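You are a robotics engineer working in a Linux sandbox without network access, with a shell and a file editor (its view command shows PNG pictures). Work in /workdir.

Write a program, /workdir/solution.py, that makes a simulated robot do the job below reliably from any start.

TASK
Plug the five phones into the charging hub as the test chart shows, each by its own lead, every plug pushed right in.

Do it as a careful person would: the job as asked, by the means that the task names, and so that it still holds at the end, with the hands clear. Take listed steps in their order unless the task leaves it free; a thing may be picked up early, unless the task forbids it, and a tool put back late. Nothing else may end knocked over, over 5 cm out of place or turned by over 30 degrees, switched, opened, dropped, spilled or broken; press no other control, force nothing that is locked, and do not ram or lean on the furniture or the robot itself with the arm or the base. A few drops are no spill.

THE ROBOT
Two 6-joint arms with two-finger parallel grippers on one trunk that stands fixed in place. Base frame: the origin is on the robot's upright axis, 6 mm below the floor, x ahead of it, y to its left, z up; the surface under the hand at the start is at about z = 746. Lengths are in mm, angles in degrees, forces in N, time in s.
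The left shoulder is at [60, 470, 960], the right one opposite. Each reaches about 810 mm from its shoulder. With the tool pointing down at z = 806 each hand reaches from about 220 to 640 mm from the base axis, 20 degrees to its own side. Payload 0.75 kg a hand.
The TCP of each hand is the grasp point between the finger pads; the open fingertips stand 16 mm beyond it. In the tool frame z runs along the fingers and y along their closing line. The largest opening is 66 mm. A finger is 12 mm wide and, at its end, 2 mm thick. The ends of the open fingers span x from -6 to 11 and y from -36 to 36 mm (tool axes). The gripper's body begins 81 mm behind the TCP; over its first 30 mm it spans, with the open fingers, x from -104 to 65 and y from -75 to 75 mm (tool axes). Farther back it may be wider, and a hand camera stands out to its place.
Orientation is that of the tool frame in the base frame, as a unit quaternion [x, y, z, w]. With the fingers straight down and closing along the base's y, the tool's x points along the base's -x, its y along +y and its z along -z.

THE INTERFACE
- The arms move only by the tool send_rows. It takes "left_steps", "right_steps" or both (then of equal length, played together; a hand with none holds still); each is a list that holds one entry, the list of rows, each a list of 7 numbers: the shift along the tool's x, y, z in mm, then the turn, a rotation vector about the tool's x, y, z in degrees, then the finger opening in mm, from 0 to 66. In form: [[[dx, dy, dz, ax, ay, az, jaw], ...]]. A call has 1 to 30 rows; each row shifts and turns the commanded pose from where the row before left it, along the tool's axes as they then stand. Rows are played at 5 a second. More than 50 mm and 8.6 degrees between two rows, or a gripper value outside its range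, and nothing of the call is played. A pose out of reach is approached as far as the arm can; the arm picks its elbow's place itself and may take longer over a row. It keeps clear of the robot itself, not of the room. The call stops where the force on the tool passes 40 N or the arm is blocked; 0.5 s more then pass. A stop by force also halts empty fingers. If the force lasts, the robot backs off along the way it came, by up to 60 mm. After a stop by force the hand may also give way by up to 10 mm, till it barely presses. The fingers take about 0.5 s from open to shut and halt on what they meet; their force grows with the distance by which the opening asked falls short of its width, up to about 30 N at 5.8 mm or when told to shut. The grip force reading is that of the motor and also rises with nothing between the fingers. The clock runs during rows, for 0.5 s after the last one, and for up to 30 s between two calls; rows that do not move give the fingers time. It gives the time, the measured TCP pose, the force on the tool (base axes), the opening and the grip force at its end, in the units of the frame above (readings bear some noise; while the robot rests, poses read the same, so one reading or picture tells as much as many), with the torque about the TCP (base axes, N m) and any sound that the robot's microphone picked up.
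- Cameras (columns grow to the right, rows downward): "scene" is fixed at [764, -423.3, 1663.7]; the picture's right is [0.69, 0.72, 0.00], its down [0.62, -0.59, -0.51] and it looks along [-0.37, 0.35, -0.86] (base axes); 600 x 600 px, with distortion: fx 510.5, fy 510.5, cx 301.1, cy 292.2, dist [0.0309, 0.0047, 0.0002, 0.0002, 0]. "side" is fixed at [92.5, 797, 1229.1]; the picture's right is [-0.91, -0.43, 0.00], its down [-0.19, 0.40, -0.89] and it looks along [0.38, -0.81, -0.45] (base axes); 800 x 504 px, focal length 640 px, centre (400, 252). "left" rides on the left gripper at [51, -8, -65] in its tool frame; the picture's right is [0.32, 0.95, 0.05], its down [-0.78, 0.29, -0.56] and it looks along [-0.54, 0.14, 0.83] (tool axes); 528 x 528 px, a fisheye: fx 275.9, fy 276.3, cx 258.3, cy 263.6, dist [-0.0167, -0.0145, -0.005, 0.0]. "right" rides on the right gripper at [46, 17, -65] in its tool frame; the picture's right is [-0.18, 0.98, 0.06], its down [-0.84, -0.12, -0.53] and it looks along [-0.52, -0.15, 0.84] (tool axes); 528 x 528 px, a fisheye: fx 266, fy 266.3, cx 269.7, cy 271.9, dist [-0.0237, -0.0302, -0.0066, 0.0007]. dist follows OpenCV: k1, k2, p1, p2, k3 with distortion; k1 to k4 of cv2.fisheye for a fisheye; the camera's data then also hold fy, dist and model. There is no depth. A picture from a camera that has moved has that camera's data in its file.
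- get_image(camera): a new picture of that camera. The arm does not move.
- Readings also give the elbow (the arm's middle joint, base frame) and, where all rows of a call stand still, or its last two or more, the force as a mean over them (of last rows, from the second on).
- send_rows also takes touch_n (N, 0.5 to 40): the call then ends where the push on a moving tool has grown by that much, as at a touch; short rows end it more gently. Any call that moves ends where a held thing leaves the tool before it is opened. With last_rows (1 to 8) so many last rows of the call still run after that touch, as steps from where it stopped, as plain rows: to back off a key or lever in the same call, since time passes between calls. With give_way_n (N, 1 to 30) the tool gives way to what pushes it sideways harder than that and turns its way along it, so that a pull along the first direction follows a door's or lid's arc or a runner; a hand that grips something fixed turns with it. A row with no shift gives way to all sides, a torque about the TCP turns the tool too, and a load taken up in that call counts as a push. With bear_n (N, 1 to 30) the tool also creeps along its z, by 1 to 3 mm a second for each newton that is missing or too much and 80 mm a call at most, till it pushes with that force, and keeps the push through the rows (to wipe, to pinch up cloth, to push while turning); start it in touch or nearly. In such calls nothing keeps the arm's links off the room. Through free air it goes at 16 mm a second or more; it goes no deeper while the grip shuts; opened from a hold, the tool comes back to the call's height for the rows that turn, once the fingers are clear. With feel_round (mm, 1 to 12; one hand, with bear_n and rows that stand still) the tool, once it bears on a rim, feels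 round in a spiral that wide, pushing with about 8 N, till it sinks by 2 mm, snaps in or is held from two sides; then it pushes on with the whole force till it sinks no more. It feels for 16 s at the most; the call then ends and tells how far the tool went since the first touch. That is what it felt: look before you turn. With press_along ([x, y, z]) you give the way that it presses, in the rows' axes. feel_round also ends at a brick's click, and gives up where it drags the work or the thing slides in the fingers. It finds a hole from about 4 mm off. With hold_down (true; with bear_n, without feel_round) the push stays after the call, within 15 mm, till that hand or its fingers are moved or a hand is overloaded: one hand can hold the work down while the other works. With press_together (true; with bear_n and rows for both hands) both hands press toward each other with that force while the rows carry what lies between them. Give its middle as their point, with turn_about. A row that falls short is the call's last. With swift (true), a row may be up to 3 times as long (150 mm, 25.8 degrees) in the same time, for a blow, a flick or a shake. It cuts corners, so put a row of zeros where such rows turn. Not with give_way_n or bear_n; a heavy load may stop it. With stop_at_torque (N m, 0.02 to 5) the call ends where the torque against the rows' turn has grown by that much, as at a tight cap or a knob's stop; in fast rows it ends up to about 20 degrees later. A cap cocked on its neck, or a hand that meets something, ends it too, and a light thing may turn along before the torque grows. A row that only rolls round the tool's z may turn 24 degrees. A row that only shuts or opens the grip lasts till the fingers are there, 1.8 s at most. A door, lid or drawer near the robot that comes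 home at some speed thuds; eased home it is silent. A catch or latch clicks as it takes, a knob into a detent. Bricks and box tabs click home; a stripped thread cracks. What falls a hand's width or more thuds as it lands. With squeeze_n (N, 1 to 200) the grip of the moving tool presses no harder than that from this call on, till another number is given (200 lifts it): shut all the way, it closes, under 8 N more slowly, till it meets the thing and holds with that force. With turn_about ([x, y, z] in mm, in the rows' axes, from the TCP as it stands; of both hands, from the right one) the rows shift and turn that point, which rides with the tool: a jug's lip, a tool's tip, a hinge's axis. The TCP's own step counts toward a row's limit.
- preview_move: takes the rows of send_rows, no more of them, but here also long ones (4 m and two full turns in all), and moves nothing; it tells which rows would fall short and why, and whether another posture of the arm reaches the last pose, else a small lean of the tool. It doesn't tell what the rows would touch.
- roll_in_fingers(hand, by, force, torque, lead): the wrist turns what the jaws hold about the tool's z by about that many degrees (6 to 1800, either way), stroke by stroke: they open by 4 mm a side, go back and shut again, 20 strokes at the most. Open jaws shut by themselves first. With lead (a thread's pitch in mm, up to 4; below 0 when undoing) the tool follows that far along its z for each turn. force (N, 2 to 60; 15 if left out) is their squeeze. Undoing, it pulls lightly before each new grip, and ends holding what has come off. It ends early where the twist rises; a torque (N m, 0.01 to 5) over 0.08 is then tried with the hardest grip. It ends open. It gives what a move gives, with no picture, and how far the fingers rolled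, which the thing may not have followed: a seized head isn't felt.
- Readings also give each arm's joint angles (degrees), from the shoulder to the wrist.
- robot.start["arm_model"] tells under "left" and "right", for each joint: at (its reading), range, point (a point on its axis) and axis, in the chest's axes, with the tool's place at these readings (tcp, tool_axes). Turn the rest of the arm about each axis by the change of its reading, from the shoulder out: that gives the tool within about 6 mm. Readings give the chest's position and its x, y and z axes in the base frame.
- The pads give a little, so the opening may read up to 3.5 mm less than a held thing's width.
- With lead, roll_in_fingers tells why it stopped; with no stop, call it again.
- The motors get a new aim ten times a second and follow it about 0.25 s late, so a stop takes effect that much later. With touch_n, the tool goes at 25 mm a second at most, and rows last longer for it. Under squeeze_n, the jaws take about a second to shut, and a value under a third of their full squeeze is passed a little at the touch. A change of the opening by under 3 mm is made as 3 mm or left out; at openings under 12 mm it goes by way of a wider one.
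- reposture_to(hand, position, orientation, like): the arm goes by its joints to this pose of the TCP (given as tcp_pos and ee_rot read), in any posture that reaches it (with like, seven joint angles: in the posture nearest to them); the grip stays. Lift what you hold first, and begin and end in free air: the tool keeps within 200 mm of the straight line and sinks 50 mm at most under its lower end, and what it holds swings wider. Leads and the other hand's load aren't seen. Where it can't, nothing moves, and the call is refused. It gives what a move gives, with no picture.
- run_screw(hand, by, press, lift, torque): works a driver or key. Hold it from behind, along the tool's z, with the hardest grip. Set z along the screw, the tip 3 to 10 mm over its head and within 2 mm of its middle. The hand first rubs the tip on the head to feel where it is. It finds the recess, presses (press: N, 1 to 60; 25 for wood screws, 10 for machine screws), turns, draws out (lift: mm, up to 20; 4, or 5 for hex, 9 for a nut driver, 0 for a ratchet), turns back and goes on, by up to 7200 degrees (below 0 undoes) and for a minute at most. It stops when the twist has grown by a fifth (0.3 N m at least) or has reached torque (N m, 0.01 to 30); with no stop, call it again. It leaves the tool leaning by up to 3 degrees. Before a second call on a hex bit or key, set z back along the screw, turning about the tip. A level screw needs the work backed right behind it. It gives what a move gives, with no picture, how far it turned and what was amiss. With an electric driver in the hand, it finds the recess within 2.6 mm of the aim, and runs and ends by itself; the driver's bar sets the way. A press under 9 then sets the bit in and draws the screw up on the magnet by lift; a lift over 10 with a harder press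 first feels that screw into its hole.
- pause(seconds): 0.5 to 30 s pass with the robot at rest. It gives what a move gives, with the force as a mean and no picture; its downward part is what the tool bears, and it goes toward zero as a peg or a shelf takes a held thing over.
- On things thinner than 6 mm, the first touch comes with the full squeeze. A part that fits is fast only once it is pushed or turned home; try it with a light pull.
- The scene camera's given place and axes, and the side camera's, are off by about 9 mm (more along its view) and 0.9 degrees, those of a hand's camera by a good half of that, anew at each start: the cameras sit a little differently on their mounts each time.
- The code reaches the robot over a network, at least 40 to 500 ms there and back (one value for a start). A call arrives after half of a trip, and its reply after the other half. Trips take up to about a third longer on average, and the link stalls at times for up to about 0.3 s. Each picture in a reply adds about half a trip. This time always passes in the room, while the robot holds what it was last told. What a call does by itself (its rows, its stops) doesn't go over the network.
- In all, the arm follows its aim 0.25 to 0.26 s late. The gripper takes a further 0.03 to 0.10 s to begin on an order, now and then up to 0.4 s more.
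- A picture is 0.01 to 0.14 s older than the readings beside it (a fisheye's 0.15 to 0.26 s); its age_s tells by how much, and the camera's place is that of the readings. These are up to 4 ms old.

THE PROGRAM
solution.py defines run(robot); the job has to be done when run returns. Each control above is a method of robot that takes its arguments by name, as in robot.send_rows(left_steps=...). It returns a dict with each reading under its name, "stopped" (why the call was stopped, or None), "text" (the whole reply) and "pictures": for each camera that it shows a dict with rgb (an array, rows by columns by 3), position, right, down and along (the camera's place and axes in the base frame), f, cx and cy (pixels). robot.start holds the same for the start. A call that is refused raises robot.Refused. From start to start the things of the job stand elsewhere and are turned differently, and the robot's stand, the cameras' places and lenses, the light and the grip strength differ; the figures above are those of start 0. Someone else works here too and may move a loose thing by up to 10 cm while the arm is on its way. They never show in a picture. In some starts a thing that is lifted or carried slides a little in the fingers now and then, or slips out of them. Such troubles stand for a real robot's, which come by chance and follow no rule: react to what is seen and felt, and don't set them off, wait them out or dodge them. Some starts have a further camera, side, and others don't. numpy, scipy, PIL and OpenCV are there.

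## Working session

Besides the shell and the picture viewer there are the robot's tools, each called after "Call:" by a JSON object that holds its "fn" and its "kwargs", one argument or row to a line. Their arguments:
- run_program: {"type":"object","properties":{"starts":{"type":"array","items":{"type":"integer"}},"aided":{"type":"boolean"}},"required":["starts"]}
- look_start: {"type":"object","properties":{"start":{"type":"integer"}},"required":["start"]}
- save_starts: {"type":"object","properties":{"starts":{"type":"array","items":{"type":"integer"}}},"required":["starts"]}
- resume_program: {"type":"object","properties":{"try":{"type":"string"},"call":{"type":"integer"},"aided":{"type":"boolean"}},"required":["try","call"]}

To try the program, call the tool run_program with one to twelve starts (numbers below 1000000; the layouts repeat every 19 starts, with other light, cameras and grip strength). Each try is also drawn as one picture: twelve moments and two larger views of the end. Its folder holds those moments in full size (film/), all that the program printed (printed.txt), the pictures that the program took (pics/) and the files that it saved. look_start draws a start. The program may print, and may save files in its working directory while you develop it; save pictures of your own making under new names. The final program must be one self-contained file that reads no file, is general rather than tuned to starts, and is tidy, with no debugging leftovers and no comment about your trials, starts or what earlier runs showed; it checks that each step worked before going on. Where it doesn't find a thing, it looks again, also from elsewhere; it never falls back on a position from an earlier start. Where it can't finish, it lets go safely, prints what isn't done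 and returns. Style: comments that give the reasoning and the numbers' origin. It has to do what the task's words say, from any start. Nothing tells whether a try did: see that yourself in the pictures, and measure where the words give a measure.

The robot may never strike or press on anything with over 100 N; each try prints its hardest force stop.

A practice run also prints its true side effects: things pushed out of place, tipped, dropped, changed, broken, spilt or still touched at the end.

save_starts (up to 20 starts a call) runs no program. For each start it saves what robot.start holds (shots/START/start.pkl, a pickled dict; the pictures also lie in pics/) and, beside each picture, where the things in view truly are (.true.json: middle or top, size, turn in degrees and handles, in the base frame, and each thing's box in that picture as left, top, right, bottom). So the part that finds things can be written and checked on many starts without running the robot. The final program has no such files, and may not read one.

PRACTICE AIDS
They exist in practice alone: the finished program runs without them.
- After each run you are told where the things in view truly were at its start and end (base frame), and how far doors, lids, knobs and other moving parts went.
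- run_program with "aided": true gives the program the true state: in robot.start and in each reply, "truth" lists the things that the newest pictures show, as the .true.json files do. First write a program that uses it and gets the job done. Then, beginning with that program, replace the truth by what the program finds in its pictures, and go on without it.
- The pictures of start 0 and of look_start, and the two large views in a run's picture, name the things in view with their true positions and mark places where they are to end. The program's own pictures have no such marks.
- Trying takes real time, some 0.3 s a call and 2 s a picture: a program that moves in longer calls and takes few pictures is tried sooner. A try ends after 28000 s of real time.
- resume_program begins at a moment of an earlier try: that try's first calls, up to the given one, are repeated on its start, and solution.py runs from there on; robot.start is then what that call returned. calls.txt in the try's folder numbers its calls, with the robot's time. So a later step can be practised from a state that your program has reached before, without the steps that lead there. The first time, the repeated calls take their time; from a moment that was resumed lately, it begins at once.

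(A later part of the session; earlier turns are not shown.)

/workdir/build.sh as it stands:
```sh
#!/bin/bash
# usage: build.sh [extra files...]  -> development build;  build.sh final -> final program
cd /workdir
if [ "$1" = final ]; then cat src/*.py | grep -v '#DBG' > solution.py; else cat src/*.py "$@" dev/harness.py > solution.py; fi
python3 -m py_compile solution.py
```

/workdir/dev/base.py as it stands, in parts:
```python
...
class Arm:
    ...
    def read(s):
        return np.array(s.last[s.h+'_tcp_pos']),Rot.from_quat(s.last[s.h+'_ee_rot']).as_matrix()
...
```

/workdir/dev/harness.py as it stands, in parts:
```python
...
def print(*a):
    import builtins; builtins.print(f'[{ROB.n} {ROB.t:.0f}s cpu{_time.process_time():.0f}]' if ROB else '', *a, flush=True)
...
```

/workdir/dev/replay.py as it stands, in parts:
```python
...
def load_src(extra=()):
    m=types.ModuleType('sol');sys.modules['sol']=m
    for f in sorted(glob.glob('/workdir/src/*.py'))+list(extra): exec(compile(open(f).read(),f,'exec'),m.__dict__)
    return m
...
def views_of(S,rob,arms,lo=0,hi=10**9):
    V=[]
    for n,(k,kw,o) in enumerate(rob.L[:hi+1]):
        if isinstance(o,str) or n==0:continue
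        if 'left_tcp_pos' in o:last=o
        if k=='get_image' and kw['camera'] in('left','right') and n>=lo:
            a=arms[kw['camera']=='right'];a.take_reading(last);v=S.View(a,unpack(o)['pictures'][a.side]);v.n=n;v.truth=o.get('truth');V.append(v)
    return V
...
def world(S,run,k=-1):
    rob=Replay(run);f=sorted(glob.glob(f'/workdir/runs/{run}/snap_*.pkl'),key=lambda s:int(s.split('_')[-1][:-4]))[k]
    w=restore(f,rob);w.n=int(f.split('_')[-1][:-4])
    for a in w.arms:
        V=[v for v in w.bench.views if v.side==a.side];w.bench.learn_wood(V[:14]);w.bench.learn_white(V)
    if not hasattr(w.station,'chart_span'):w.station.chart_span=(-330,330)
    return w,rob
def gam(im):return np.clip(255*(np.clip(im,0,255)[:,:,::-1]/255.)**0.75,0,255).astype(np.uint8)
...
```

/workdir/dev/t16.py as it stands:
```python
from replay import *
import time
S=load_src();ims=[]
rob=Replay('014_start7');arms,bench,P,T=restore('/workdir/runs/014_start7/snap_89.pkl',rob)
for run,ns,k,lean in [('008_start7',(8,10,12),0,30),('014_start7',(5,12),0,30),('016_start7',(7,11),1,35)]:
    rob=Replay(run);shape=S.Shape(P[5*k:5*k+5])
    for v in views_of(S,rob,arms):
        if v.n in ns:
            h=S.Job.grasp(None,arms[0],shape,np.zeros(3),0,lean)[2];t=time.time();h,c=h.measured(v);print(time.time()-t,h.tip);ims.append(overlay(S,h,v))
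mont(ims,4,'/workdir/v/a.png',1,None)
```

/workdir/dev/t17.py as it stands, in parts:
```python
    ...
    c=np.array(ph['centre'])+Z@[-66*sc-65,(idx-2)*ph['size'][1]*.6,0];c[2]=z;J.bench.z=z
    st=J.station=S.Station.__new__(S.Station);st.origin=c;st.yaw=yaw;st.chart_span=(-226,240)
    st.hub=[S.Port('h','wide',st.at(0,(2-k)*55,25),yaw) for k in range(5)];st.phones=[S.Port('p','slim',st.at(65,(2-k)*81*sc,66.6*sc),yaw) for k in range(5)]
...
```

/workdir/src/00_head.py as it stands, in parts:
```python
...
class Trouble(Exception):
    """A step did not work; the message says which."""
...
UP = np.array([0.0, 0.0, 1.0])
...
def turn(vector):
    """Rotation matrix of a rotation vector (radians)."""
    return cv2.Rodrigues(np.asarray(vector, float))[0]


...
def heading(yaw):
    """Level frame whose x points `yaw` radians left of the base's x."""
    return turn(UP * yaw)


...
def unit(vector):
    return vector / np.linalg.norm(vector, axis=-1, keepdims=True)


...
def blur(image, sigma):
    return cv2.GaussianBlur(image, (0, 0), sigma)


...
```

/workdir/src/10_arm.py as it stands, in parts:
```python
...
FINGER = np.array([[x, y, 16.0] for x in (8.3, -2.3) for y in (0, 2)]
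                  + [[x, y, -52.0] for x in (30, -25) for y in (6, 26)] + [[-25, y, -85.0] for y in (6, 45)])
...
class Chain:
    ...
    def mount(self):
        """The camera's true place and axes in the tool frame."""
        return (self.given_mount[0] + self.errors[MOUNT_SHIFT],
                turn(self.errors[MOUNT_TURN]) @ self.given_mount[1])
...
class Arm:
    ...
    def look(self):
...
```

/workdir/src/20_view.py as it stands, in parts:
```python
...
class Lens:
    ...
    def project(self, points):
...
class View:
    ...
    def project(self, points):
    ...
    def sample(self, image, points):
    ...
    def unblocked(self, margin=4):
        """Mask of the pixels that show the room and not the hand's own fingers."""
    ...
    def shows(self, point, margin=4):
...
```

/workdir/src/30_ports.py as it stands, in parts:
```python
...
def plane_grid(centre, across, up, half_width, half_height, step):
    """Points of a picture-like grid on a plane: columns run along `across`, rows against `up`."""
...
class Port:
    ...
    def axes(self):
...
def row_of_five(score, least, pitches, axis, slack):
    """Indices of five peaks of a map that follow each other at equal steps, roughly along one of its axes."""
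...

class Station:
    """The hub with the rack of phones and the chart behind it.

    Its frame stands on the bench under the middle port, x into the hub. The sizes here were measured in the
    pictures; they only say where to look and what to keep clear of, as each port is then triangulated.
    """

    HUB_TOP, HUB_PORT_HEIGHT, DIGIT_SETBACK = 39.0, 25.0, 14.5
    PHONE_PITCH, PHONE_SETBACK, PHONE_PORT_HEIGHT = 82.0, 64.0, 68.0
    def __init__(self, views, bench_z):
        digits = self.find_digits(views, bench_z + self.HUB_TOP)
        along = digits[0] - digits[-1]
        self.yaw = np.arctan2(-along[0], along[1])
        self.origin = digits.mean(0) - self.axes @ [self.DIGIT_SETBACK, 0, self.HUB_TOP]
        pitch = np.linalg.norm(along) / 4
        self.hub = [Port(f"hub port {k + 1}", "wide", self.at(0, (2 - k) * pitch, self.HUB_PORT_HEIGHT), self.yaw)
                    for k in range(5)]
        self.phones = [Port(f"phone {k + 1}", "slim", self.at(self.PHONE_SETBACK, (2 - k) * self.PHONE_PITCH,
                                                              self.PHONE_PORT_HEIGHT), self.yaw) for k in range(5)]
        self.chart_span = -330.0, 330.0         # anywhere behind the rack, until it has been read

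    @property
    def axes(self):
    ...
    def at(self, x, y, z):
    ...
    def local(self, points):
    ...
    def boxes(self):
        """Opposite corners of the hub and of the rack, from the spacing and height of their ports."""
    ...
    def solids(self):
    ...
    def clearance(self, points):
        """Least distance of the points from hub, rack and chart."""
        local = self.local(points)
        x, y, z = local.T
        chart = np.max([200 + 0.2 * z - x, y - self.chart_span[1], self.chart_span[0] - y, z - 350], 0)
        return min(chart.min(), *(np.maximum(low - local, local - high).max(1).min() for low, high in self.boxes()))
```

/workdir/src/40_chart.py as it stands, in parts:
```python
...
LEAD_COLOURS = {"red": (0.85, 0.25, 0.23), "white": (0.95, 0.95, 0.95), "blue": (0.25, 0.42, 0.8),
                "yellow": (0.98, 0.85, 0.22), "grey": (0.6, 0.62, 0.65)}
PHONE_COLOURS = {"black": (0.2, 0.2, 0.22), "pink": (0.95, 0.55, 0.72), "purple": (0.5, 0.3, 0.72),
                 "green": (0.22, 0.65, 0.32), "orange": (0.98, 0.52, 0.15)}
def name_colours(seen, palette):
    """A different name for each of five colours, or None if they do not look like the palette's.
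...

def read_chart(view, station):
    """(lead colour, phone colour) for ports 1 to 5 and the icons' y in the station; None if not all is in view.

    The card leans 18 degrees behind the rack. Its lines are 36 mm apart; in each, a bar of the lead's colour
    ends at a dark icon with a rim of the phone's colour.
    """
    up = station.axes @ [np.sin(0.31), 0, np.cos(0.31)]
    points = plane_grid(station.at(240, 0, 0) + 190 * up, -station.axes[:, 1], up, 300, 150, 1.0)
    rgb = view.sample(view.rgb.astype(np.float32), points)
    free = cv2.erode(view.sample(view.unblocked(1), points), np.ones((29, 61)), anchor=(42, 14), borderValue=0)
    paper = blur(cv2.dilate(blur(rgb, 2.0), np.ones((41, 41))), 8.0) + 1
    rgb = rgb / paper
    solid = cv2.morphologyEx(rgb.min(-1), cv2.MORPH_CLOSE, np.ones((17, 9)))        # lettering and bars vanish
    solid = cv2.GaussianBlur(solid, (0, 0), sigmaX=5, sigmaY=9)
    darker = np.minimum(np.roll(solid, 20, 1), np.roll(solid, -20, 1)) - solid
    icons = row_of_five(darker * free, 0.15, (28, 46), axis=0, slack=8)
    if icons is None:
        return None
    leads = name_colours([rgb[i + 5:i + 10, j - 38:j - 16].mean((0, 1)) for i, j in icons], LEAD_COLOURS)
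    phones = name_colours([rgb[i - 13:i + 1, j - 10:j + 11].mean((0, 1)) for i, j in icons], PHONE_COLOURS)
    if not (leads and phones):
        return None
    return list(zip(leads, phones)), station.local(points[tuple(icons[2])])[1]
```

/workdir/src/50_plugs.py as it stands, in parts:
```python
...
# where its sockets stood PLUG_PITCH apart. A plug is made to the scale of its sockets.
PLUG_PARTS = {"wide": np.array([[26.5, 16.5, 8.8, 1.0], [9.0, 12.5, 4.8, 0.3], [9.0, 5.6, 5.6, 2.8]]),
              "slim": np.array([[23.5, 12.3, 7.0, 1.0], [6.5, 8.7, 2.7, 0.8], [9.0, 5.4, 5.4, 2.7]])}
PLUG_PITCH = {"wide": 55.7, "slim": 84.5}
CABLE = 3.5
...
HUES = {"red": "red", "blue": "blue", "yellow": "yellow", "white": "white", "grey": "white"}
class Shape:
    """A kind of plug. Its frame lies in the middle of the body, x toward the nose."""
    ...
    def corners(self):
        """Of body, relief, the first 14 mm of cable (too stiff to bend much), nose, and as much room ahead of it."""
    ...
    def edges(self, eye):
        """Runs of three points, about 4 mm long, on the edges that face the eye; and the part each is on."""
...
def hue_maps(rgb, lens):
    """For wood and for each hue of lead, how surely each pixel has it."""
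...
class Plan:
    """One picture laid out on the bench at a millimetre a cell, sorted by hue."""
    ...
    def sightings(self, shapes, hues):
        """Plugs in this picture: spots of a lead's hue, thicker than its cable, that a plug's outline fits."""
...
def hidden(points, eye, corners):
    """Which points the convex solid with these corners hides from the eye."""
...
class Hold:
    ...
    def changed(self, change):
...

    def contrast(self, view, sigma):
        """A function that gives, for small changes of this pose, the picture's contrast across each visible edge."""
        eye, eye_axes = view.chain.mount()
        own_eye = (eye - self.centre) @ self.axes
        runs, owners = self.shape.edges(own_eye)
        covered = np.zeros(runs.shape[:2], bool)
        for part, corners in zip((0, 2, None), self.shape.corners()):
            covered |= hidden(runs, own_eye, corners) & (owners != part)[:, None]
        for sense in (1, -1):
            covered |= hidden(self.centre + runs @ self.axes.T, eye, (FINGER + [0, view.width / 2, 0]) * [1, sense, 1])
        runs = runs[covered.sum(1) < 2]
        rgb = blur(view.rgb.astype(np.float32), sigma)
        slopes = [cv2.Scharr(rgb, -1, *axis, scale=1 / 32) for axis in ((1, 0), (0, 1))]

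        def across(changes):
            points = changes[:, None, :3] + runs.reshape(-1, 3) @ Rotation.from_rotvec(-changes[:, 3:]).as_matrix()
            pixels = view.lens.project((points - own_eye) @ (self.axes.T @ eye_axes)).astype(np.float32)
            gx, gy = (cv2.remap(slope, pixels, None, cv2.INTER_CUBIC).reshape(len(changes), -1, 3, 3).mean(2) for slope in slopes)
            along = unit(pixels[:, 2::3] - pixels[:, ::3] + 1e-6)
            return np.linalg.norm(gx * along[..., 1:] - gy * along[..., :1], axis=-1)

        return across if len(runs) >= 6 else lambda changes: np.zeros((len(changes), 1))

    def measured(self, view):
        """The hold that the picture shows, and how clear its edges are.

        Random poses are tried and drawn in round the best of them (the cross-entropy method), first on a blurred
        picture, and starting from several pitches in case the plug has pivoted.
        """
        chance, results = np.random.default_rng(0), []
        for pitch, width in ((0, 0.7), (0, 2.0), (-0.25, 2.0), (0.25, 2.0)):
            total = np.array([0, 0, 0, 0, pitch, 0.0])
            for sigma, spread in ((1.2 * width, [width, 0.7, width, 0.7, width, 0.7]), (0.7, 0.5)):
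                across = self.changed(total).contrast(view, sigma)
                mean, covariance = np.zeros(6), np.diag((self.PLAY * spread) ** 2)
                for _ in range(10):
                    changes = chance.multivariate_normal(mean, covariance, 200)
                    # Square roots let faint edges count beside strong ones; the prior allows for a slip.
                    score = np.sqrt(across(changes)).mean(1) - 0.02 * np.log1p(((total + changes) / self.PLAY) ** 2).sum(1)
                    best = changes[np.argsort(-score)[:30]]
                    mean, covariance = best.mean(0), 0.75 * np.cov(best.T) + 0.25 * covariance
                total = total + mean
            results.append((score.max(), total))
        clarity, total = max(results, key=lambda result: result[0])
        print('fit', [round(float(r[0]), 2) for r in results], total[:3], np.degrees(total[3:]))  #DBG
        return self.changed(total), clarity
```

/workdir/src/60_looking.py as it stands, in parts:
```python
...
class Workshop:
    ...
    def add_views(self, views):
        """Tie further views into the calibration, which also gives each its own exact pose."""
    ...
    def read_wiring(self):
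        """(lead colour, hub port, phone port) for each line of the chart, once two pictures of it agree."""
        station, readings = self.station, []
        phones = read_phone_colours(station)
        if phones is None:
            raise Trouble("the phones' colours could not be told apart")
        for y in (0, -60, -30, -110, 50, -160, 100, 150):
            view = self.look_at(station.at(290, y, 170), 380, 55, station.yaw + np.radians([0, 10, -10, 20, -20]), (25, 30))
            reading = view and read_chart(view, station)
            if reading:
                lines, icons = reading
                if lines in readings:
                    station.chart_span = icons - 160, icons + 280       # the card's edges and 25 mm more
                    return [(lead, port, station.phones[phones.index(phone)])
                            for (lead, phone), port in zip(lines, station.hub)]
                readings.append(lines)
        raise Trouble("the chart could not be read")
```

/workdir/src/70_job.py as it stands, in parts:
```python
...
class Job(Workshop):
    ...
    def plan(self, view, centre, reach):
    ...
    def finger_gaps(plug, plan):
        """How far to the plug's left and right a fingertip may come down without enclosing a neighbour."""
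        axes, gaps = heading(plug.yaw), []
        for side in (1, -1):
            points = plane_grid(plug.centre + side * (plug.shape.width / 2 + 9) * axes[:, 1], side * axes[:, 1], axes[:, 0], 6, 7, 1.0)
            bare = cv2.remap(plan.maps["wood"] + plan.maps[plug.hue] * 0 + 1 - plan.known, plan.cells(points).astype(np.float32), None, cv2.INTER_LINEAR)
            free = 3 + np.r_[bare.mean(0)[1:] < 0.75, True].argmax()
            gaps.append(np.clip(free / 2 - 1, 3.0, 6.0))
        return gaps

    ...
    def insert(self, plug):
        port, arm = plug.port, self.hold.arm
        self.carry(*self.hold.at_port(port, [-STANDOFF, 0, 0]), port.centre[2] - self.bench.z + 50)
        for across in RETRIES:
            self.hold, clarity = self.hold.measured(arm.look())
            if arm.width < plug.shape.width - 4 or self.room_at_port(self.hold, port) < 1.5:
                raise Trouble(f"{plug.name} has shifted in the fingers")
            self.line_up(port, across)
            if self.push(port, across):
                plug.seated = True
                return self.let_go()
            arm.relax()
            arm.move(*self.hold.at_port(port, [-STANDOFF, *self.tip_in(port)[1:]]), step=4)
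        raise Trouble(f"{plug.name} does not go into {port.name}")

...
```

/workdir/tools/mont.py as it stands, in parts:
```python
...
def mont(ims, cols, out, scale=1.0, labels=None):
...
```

View /workdir/v/a.png

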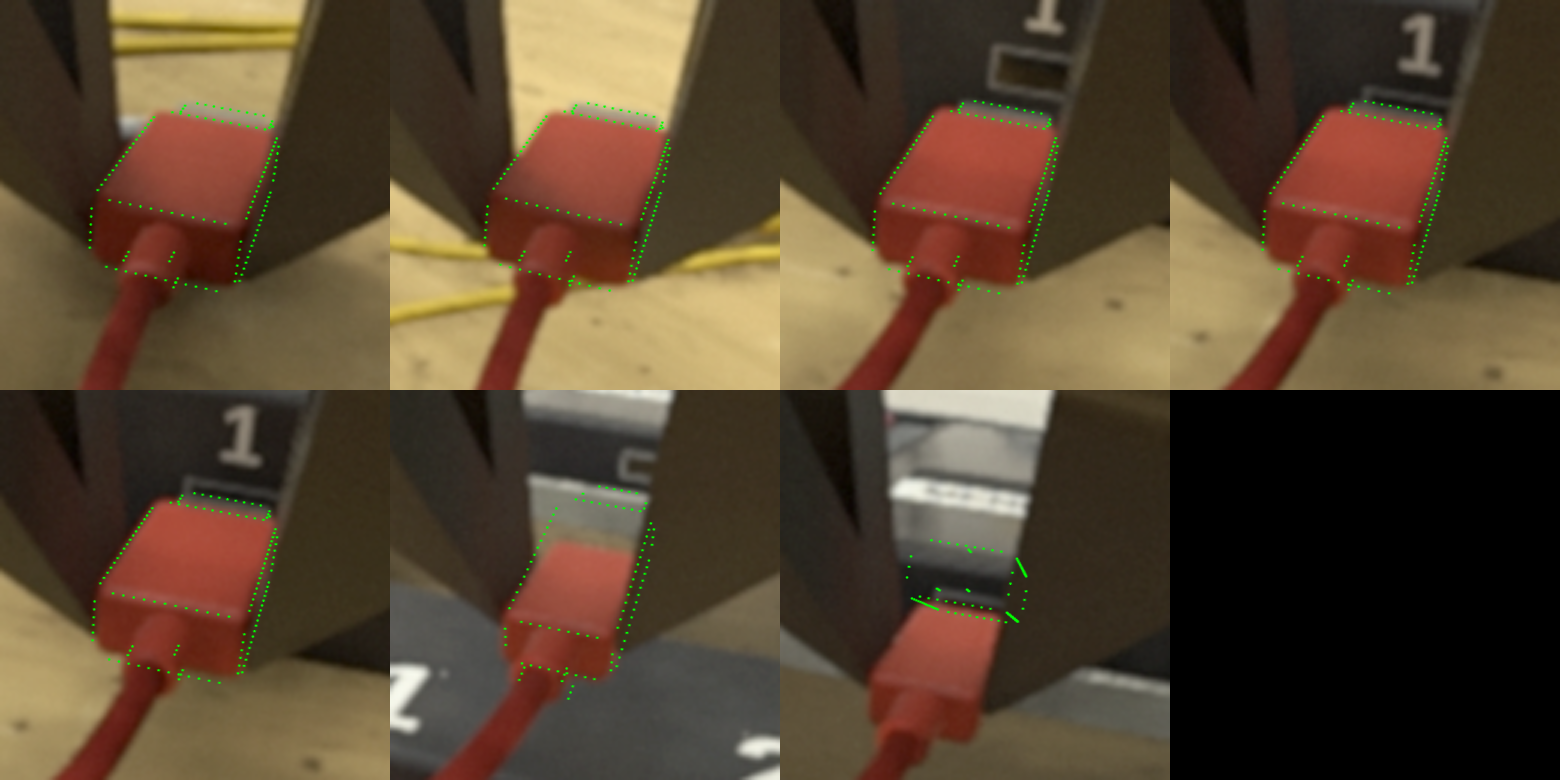

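```bash
cd /workdir/dev && cat > t18.py <<'E'
from replay import *
S=load_src();ims=[]
def points(P,shape,eyes):pass
for run in sys.argv[1:]:
    w,rob=world(S,run);st=w.station;V=views_of(S,rob,w.arms,w.n+1)[3:];w.add_views(V)
    rows={'wide':st.hub,'slim':st.phones};P0={k:v.copy() for k,v in S.PLUG_PARTS.items()}
    T={t['name']:t for t in rob.start['truth'] if 'plug' in t['name']}
    for kind in rows:
      out=[]
      for n,t in T.items():
        if kind not in n:continue
        S.PLUG_PARTS[kind]=P0[kind].copy();shape=S.Shape(rows[kind]);c=np.array(t['centre']);c[2]=w.bench.z+4
        vs=[v for v in V if np.linalg.norm(v.eye-c)<200 and v.shows(c,25)]
        F=[f for v in vs for f in S.Plan(v,c,15,st.solids()).sightings([shape],[S.HUES[n.split()[1]]])]
        if len(vs)<3 or not F:continue
        f=max(F,key=lambda f:f.fit);x=np.r_[f.centre,0,0,f.yaw,np.zeros(8)]
        E=[shape.edges((v.eye-f.centre)@S.heading(f.yaw)) for v in vs]
        def pix(x,v,runs,own):
            r=runs.copy();d=x[6:]
            for k,(m,sz,_) in enumerate(shape.parts):
                dd=[d[:3],d[3:6],[0,d[6],d[6]]][k];sh=[0,d[0]/2+d[3]/2,-d[0]/2][k]
                r[own==k]=(runs[own==k]-m)*(1+dd/sz)+m+[sh,0,0]
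            return v.project(x[:3]+r@(S.heading(x[5])@S.turn([x[3],x[4],0])).T)
        for it in range(5):
            obs=[]
            for v,(runs,own) in zip(vs,E):
                e=(v.eye-f.centre)@S.heading(f.yaw);cov=np.zeros(runs.shape[:2],bool)
                for part,co in zip((0,2,None),shape.corners()):cov|=S.hidden(runs,e,co)&(own!=part)[:,None]
                runs,own=runs[~cov.any(1)],own[~cov.any(1)]
                px=pix(x,v,runs,own);al=S.unit(px[:,2]-px[:,0]);nr=al[:,::-1]*[1,-1];s=np.arange(-30,31)*.1
                g=lambda o:cv2.remap(v.rgb.astype(np.float32),(px[:,None]+(s[:,None,None]+o)*nr[:,None,None]).reshape(len(px),-1,2).astype(np.float32),None,cv2.INTER_CUBIC).reshape(len(px),-1,3,3).mean(2)
                m=np.linalg.norm(g(.7)-g(-.7),axis=-1);k=(m*np.exp(-s**2/30)).argmax(1);ok=(m.max(1)>8)&(np.abs(s[k])<2.2)
                obs.append((v,runs[ok],own[ok],nr[ok],(px[:,1]+s[k,None]*nr)[ok]))
            res=lambda x:np.concatenate([((pix(x,v,r,o)[:,1]-q)*nr).sum(1) for v,r,o,nr,q in obs]+[x[6:]*.1,x[3:5]*30])
            fit=S.least_squares(res,x,loss='cauchy',f_scale=.4);x=fit.x
        sc=shape.length/P0[kind][0,0]
        print(run[-2:],n,len(vs),'z %.2f'%(x[2]-w.bench.z),np.degrees(x[3:5]),'body',P0[kind][0,:3]+x[6:9]/sc,'nose',P0[kind][1,:3]+x[9:12]/sc,'rel %.1f'%(P0[kind][2,1]+x[12]),'res %.2f'%np.median(np.abs(fit.fun)))
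        if 'red' in n or 'blue' in n:
            v=min(vs,key=lambda v:np.linalg.norm(v.eye-c)/(v.eye-c)[2]**.5);Z=S.heading(x[5]);ims.append(gam(v.sample(v.rgb,S.plane_grid(x[:3],Z[:,0],Z[:,1],36,14,.1))))
mont(ims[:6],2,'/workdir/v/a.png',1,None)
E
python3 t18.py 018_start{4,6,8}
```

```text
t4 wide yellow plug 3 z 4.12 [ 0.15 -1.06] body [26.55 16.3   8.29] nose [ 9.35 12.36  2.22] rel 5.7 res 0.24
t4 slim red plug 4 z 3.30 [ 1.04 -0.1 ] body [24.17 12.15  6.24] nose [6.68 8.91 1.91] rel 5.8 res 0.12
t4 slim white plug 3 z 3.72 [-0.31 -0.91] body [23.47 12.54  5.98] nose [7.28 8.24 0.19] rel 5.8 res 0.18
t4 slim blue plug 3 z 3.56 [-8.08 -0.38] body [23.96 12.62  5.58] nose [6.48 8.89 3.02] rel 5.6 res 0.17
t6 wide red plug 4 z 4.42 [ 0.1  -0.82] body [26.62 16.36  7.66] nose [ 9.01 12.75  2.41] rel 5.8 res 0.19
t6 wide white plug 4 z 4.47 [ 3.47 -0.15] body [26.6  16.27  8.27] nose [ 9.16 12.44  3.48] rel 5.8 res 0.21
t6 wide grey plug 3 z 3.98 [0.19 0.01] body [26.88 16.06  7.43] nose [ 7.41 12.64  5.59] rel 4.9 res 0.29
t6 slim red plug 5 z 3.55 [ 0.33 -0.67] body [23.88 12.12  6.03] nose [6.99 8.58 0.27] rel 5.8 res 0.20
t6 slim white plug 3 z 5.88 [ 0.05 -0.35] body [24.55 12.18 -0.21] nose [ 5.05  9.04 -1.72] rel 5.0 res 0.21
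t6 slim yellow plug 3 z 3.99 [0.5  0.04] body [24.6  12.17  5.86] nose [6.5 8.7 2.7] rel 5.7 res 0.13
t8 wide red plug 4 z 4.36 [ 0.44 -0.47] body [26.72 16.18  7.98] nose [ 8.82 12.57  2.79] rel 5.9 res 0.21
t8 wide blue plug 4 z 4.41 [-2.43 -0.48] body [26.57 16.45  7.36] nose [ 8.68 12.87  3.56] rel 5.6 res 0.19
t8 wide yellow plug 3 z 4.53 [ 0.07 -0.39] body [26.5  16.25  8.51] nose [ 9.09 12.47  3.13] rel 5.9 res 0.21
t8 wide grey plug 4 z 4.41 [-0.32 -2.97] body [25.58 16.13  8.29] nose [ 9.21 12.6   1.23] rel 5.7 res 0.29
t8 slim blue plug 4 z 4.37 [-1.8 -3.7] body [23.93 12.45  6.06] nose [7.22 9.32 0.13] rel 5.8 res 0.15
t8 slim yellow plug 3 z 3.96 [7.2  0.19] body [23.61 11.79  6.63] nose [6.87 8.29 0.35] rel 5.4 res 0.21
t8 slim grey plug 4 z 3.87 [-3.81 -0.47] body [23.79 12.36  6.46] nose [6.95 8.24 0.88] rel 5.7 res 0.22
```

View /workdir/v/a.png

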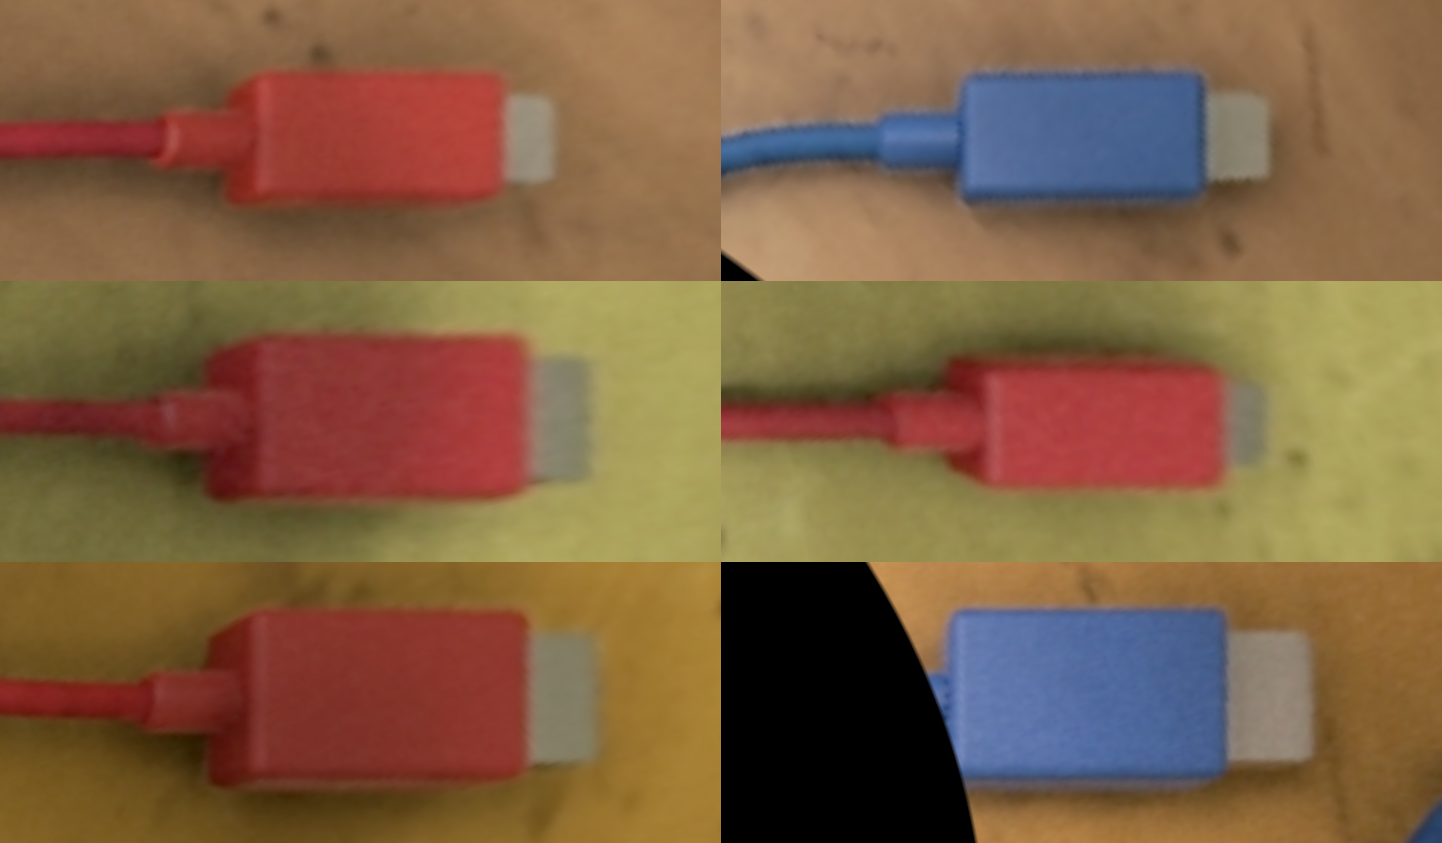

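```bash
cd /workdir && python3 - <<'E'
s=open('src/50_plugs.py').read()
i=s.index('PLUG_PARTS =');j=s.index('PLUG_PITCH =')
s=s[:i]+'''PLUG_PARTS = {"wide": np.array([[26.7, 16.35, 8.6, 1.1], [9.2, 12.4, 4.5, 0.3], [8.2, 5.7, 5.7, 2.85]]),
              "slim": np.array([[23.9, 12.3, 6.7, 1.1], [6.8, 8.6, 2.6, 0.5], [8.2, 5.7, 5.7, 2.85]])}
'''+s[j:]
i=s.index('    def contrast(');j=s.index('    def measured(')
s=s[:i]+'''    def agreement(self, view, hue, sigma):
        """A function that rates small changes of this pose: contrast across the edges, and an even top of the right hue."""
        eye, eye_axes = view.chain.mount()
        shape, own_eye = self.shape, (eye - self.centre) @ self.axes

        def behind_fingers(points):
            return np.any([hidden(self.centre + points @ self.axes.T, eye, (FINGER + [0, view.width / 2, 0]) * [1, sense, 1])
                           for sense in (1, -1)], 0)

        def pixels(points, changes):
            points = changes[:, None, :3] + points @ Rotation.from_rotvec(-changes[:, 3:]).as_matrix()
            return view.lens.project((points - own_eye) @ (self.axes.T @ eye_axes)).astype(np.float32)

        runs, owners = shape.edges(own_eye)
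        covered = behind_fingers(runs)
        for part, corners in zip((0, 2, -1), shape.corners()):
            covered |= hidden(runs, own_eye, corners) & (owners != part)[:, None]
        runs = runs[covered.sum(1) < 2].reshape(-1, 3)
        top = plane_grid(UP * shape.height / 2, *np.eye(3)[:2], shape.length / 2 - 4, shape.width / 2 - 3, 1.5).reshape(-1, 3)
        top = top[~behind_fingers(top)]
        if len(runs) < 18 or len(top) < 10:
            return lambda changes: np.full(len(changes), -10.0)
        rgb = blur(view.rgb.astype(np.float32), sigma)
        slopes = [cv2.Scharr(rgb, -1, *axis, scale=1 / 32) for axis in ((1, 0), (0, 1))]
        flaws = 0.5 * np.sqrt(np.linalg.norm(slopes, axis=(0, 3))) + 3 * (1 - blur(hue, sigma))

        def rate(changes):
            on_edges = pixels(runs, changes)
            gx, gy = (cv2.remap(slope, on_edges, None, cv2.INTER_CUBIC).reshape(len(changes), -1, 3, 3).mean(2) for slope in slopes)
            along = on_edges[:, 2::3] - on_edges[:, ::3]
            length = np.linalg.norm(along, axis=-1) + 1e-6
            contrast = np.linalg.norm(gx * along[..., 1:] - gy * along[..., :1], axis=-1) / length
            # The square root lets faint edges count beside strong ones.
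            return (np.average(np.sqrt(contrast), axis=1, weights=length)
                    - cv2.remap(flaws, pixels(top, changes), None, cv2.INTER_LINEAR, borderValue=5).mean(1))

        return rate

'''+s[j:]
s=s.replace("    def measured(self, view):","    def measured(self, view, hue):")
s=s.replace("""        chance, results = np.random.default_rng(0), []
""","""        chance, results = np.random.default_rng(0), []
        rgb = blur(view.rgb.astype(np.float32), 0.7)
        hue = hue_maps(rgb, view.lens)[hue] * np.clip(5 * rgb.max(-1) / np.float32(view.lens.white.max()) - 1, 0, 1)
""")
s=s.replace("across = self.changed(total).contrast(view, sigma)","rate = self.changed(total).agreement(view, hue, sigma)")
s=s.replace("""                    # Square roots let faint edges count beside strong ones; the prior allows for a slip.
                    score = np.sqrt(across(changes)).mean(1) - 0.02""","""                    score = rate(changes) - 0.02""")
open('src/50_plugs.py','w').write(s)
s=open('src/70_job.py').read()
s=s.replace("self.hold.measured(arm.look())","self.hold.measured(arm.look(), plug.hue)").replace(' + plan.maps[plug.hue] * 0','')
open('src/70_job.py','w').write(s)
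E
cd dev; sed -i 's/h.measured(v)/h.measured(v,"red")/; s/^for run,ns/bench.learn_wood(bench.views[:14]);bench.learn_white(bench.views[:14])\nfor run,ns/' t16.py; python3 t16.py; cd ..; python3 tools/mont.py v/b.png 2 1 shots/11/pics/*scene.png shots/13/pics/*scene.png
```

```text
fit [2.67, 2.66, 2.64, 2.67] [4.91 0.07 0.17] [ 0.54 -0.36 -0.57]
0.4940614700317383 [-21.85  -0.16  28.07]
fit [3.48, 3.51, 3.38, 3.39] [4.97 0.1  0.16] [ 1.65  0.04 -0.09]
0.4706542491912842 [-21.81   0.06  28.24]
fit [3.38, 3.39, 3.37, 3.4] [ 4.95  0.33 -0.06] [ 0.54 -1.41  0.36]
0.46897101402282715 [-21.97   0.47  27.91]
fit [3.26, 3.26, 3.29, 3.28] [4.87 0.31 0.01] [ 0.71 -1.31  0.29]
0.47514891624450684 [-21.92   0.42  27.85]
fit [3.29, 3.27, 3.3, 3.3] [ 4.82  0.3  -0.04] [ 0.73 -0.68  0.38]
0.4640531539916992 [-21.73   0.44  28.09]
fit [2.7, 2.7, 2.73, 2.73] [ 1.52 -0.06 -2.  ] [-0.61  0.24  1.17]
0.356128454208374 [-12.58   0.32  29.07]
fit [3.3, 3.23, 3.25, 3.3] [ 1.42 -0.22 -1.84] [-0.38  0.24  0.67]
0.3572514057159424 [-12.59   0.    28.89]
```

View /workdir/v/b.png

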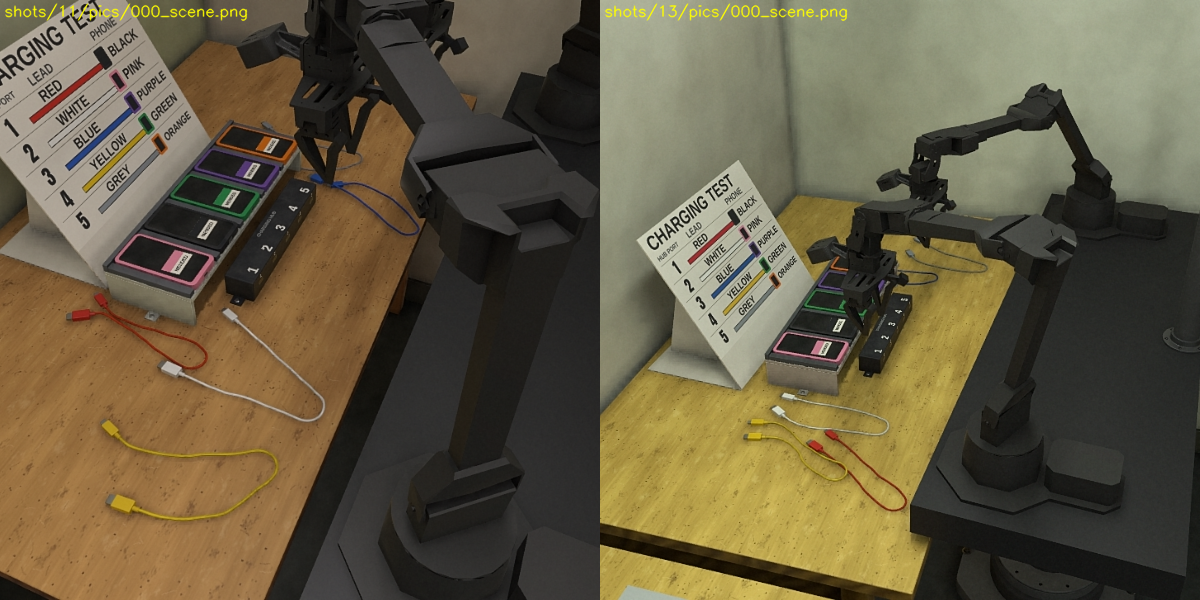

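```bash
cd /workdir && python3 - <<'E'
s=open('src/40_chart.py').read()
i=s.index('def read_chart(')
s=s[:i]+'''def read_chart(view, chart):
    """(lead colour, phone colour) for ports 1 to 5, and where the middle icon is; None if not all is in view.

    The lines are 36 mm apart; in each, a bar of the lead's colour ends at a dark icon with a rim of the
    phone's colour.
    """
    points = chart.grid(300, 150, 1.0)
    rgb = view.sample(view.rgb.astype(np.float32), points)
    free = cv2.erode(view.sample(view.unblocked(1), points), np.ones((29, 61)), anchor=(42, 14), borderValue=0)
    paper = blur(cv2.dilate(blur(rgb, 2.0), np.ones((41, 41))), 8.0) + 1
    rgb = rgb / paper
    solid = cv2.morphologyEx(rgb.min(-1), cv2.MORPH_CLOSE, np.ones((17, 9)))        # lettering and bars vanish
    solid = cv2.GaussianBlur(solid, (0, 0), sigmaX=5, sigmaY=9)
    darker = np.minimum(np.roll(solid, 20, 1), np.roll(solid, -20, 1)) - solid
    icons = row_of_five(darker * free, 0.15, (28, 46), axis=0, slack=8)
    if icons is None:
        return None
    leads = name_colours([rgb[i + 5:i + 10, j - 38:j - 16].mean((0, 1)) for i, j in icons], LEAD_COLOURS)
    phones = name_colours([rgb[i - 13:i + 1, j - 10:j + 11].mean((0, 1)) for i, j in icons], PHONE_COLOURS)
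    if not (leads and phones):
        return None
    return list(zip(leads, phones)), points[tuple(icons[2])]


def locate_chart(first, second, icon, guess):
    """The card's true plane: the one on which two pictures of it agree. `icon` is as read from the second."""
    greys = [blur(view.rgb[..., 1].astype(np.float32), 1.5) for view in (first, second)]
    marks = [(grey - blur(grey, 4.0)) * view.unblocked(10) for grey, view in zip(greys, (first, second))]

    def likeness(chart):
        a, b = (view.sample(mark, chart.grid(130, 90, 3.0)) for mark, view in zip(marks, (first, second)))
        return (a * b).sum() / (np.linalg.norm(a * (b != 0)) * np.linalg.norm(b * (a != 0)) + 1e-9)

    return max((Chart(icon + farther * unit(icon - second.eye), guess.yaw + turned)
                for farther in range(-60, 61, 4) for turned in np.radians(range(-16, 17, 2))), key=likeness)


'''
open('src/40_chart.py','w').write(s)
s=open('src/30_ports.py').read()
s=s.replace('class Station:','''class Chart:
    """The card that leans behind the rack; its frame is at the middle one of its five phone icons."""

    LEAN = np.radians(18)

    def __init__(self, icon, yaw, span=(-145, 268)):
        self.icon, self.yaw, self.span = icon, yaw, span
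        self.axes = heading(yaw) @ turn([0, self.LEAN, 0])

    def grid(self, half_width, half_height, step):
        return plane_grid(self.icon, -self.axes[:, 1], self.axes[:, 2], half_width, half_height, step)

    def clearance(self, points):
        x, y, z = ((points - self.icon) @ self.axes).T
        return np.max([-x - 10, self.span[0] - y, y - self.span[1], z - 180], 0).min()


class Station:''')
s=s.replace("        self.chart_span = -330.0, 330.0         # anywhere behind the rack, until it has been read\n","        self.chart = Chart(self.at(295, 0, 180), self.yaw, span=(-330, 330))        # roughly, until it is read\n")
i=s.index("        x, y, z = local.T\n")
s=s[:i]+'''        return min(self.chart.clearance(points),
                   *(np.maximum(low - local, local - high).max(1).min() for low, high in self.boxes()))


'''
open('src/30_ports.py','w').write(s)
s=open('src/60_looking.py').read()
s=s.replace("station, readings = self.station, []","station, readings = self.station, {}")
i=s.index("            reading = view and")
s=s[:i]+'''            reading = view and read_chart(view, station.chart)
            if reading:
                readings[view], icon = reading
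                for earlier, lines in readings.items():
                    if lines == readings[view] and np.linalg.norm(earlier.eye - view.eye) > 40:
                        station.chart = locate_chart(earlier, view, icon, station.chart)
                        print('chart', station.local(station.chart.icon), np.degrees([station.chart.yaw, station.yaw]), station.origin)  #DBG
                        return [(lead, port, station.phones[phones.index(phone)])
                                for (lead, phone), port in zip(lines, station.hub)]
        raise Trouble("the chart could not be read")


'''
s=s.replace("for y in (0, -60, -30, -110, 50, -160, 100, 150):","for y in (0, -75, 60, -35, -125, 110, -175, 160):")
open('src/60_looking.py','w').write(s)
s=open('dev/replay.py').read()
s=s.replace("if not hasattr(w.station,'chart_span'):w.station.chart_span=(-330,330)","if not hasattr(w.station,'chart'):w.station.chart=S.Chart(w.station.at(295,0,180),w.station.yaw)")
open('dev/replay.py','w').write(s)
E
cd dev; sed -i 's/st.chart_span=(-226,240)/st.chart=S.Chart(st.at(295,-50,180),yaw)/' t17.py; cat > t13.py <<'E'
from replay import *
import itertools
S=load_src()
for run in sys.argv[1:]:
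    w,rob=world(S,run);st=w.station;V=views_of(S,rob,w.arms,w.n+1)[:3]
    R=[(v,r) for v in V for r in [S.read_chart(v,st.chart)] if r]
    for (a,_),(b,r) in itertools.combinations(R,2):
        c=S.locate_chart(a,b,r[1],st.chart);print(run,st.local(c.icon),np.degrees([c.yaw,st.yaw]),np.linalg.norm(a.eye-b.eye).round())
E
python3 t13.py 018_start{4,6,8}; python3 t17.py 11; cd ..; ./build.sh
```

```text
018_start4 [352.58 -73.14 186.24] [-1.6 -3.6] 60.0
018_start6 [ 340.88 -105.48  174.21] [-2.28 -4.28] 60.0
018_start8 [341.85 -31.63 171.5 ] [-4.69 -6.69] 121.0
018_start8 [341.3  -31.03 172.  ] [-0.69 -6.69] 61.0
018_start8 [341.3  -31.03 172.  ] [-6.69 -6.69] 60.0
11 [444.  23.] [wr l10r-12>570,330,0 n40] [sr l30r-24>570,330,-25 n40] l25 l25 r31 r25 l37 l31 [wg r10t180r-12>570,-270,0 n40] r31 2
```

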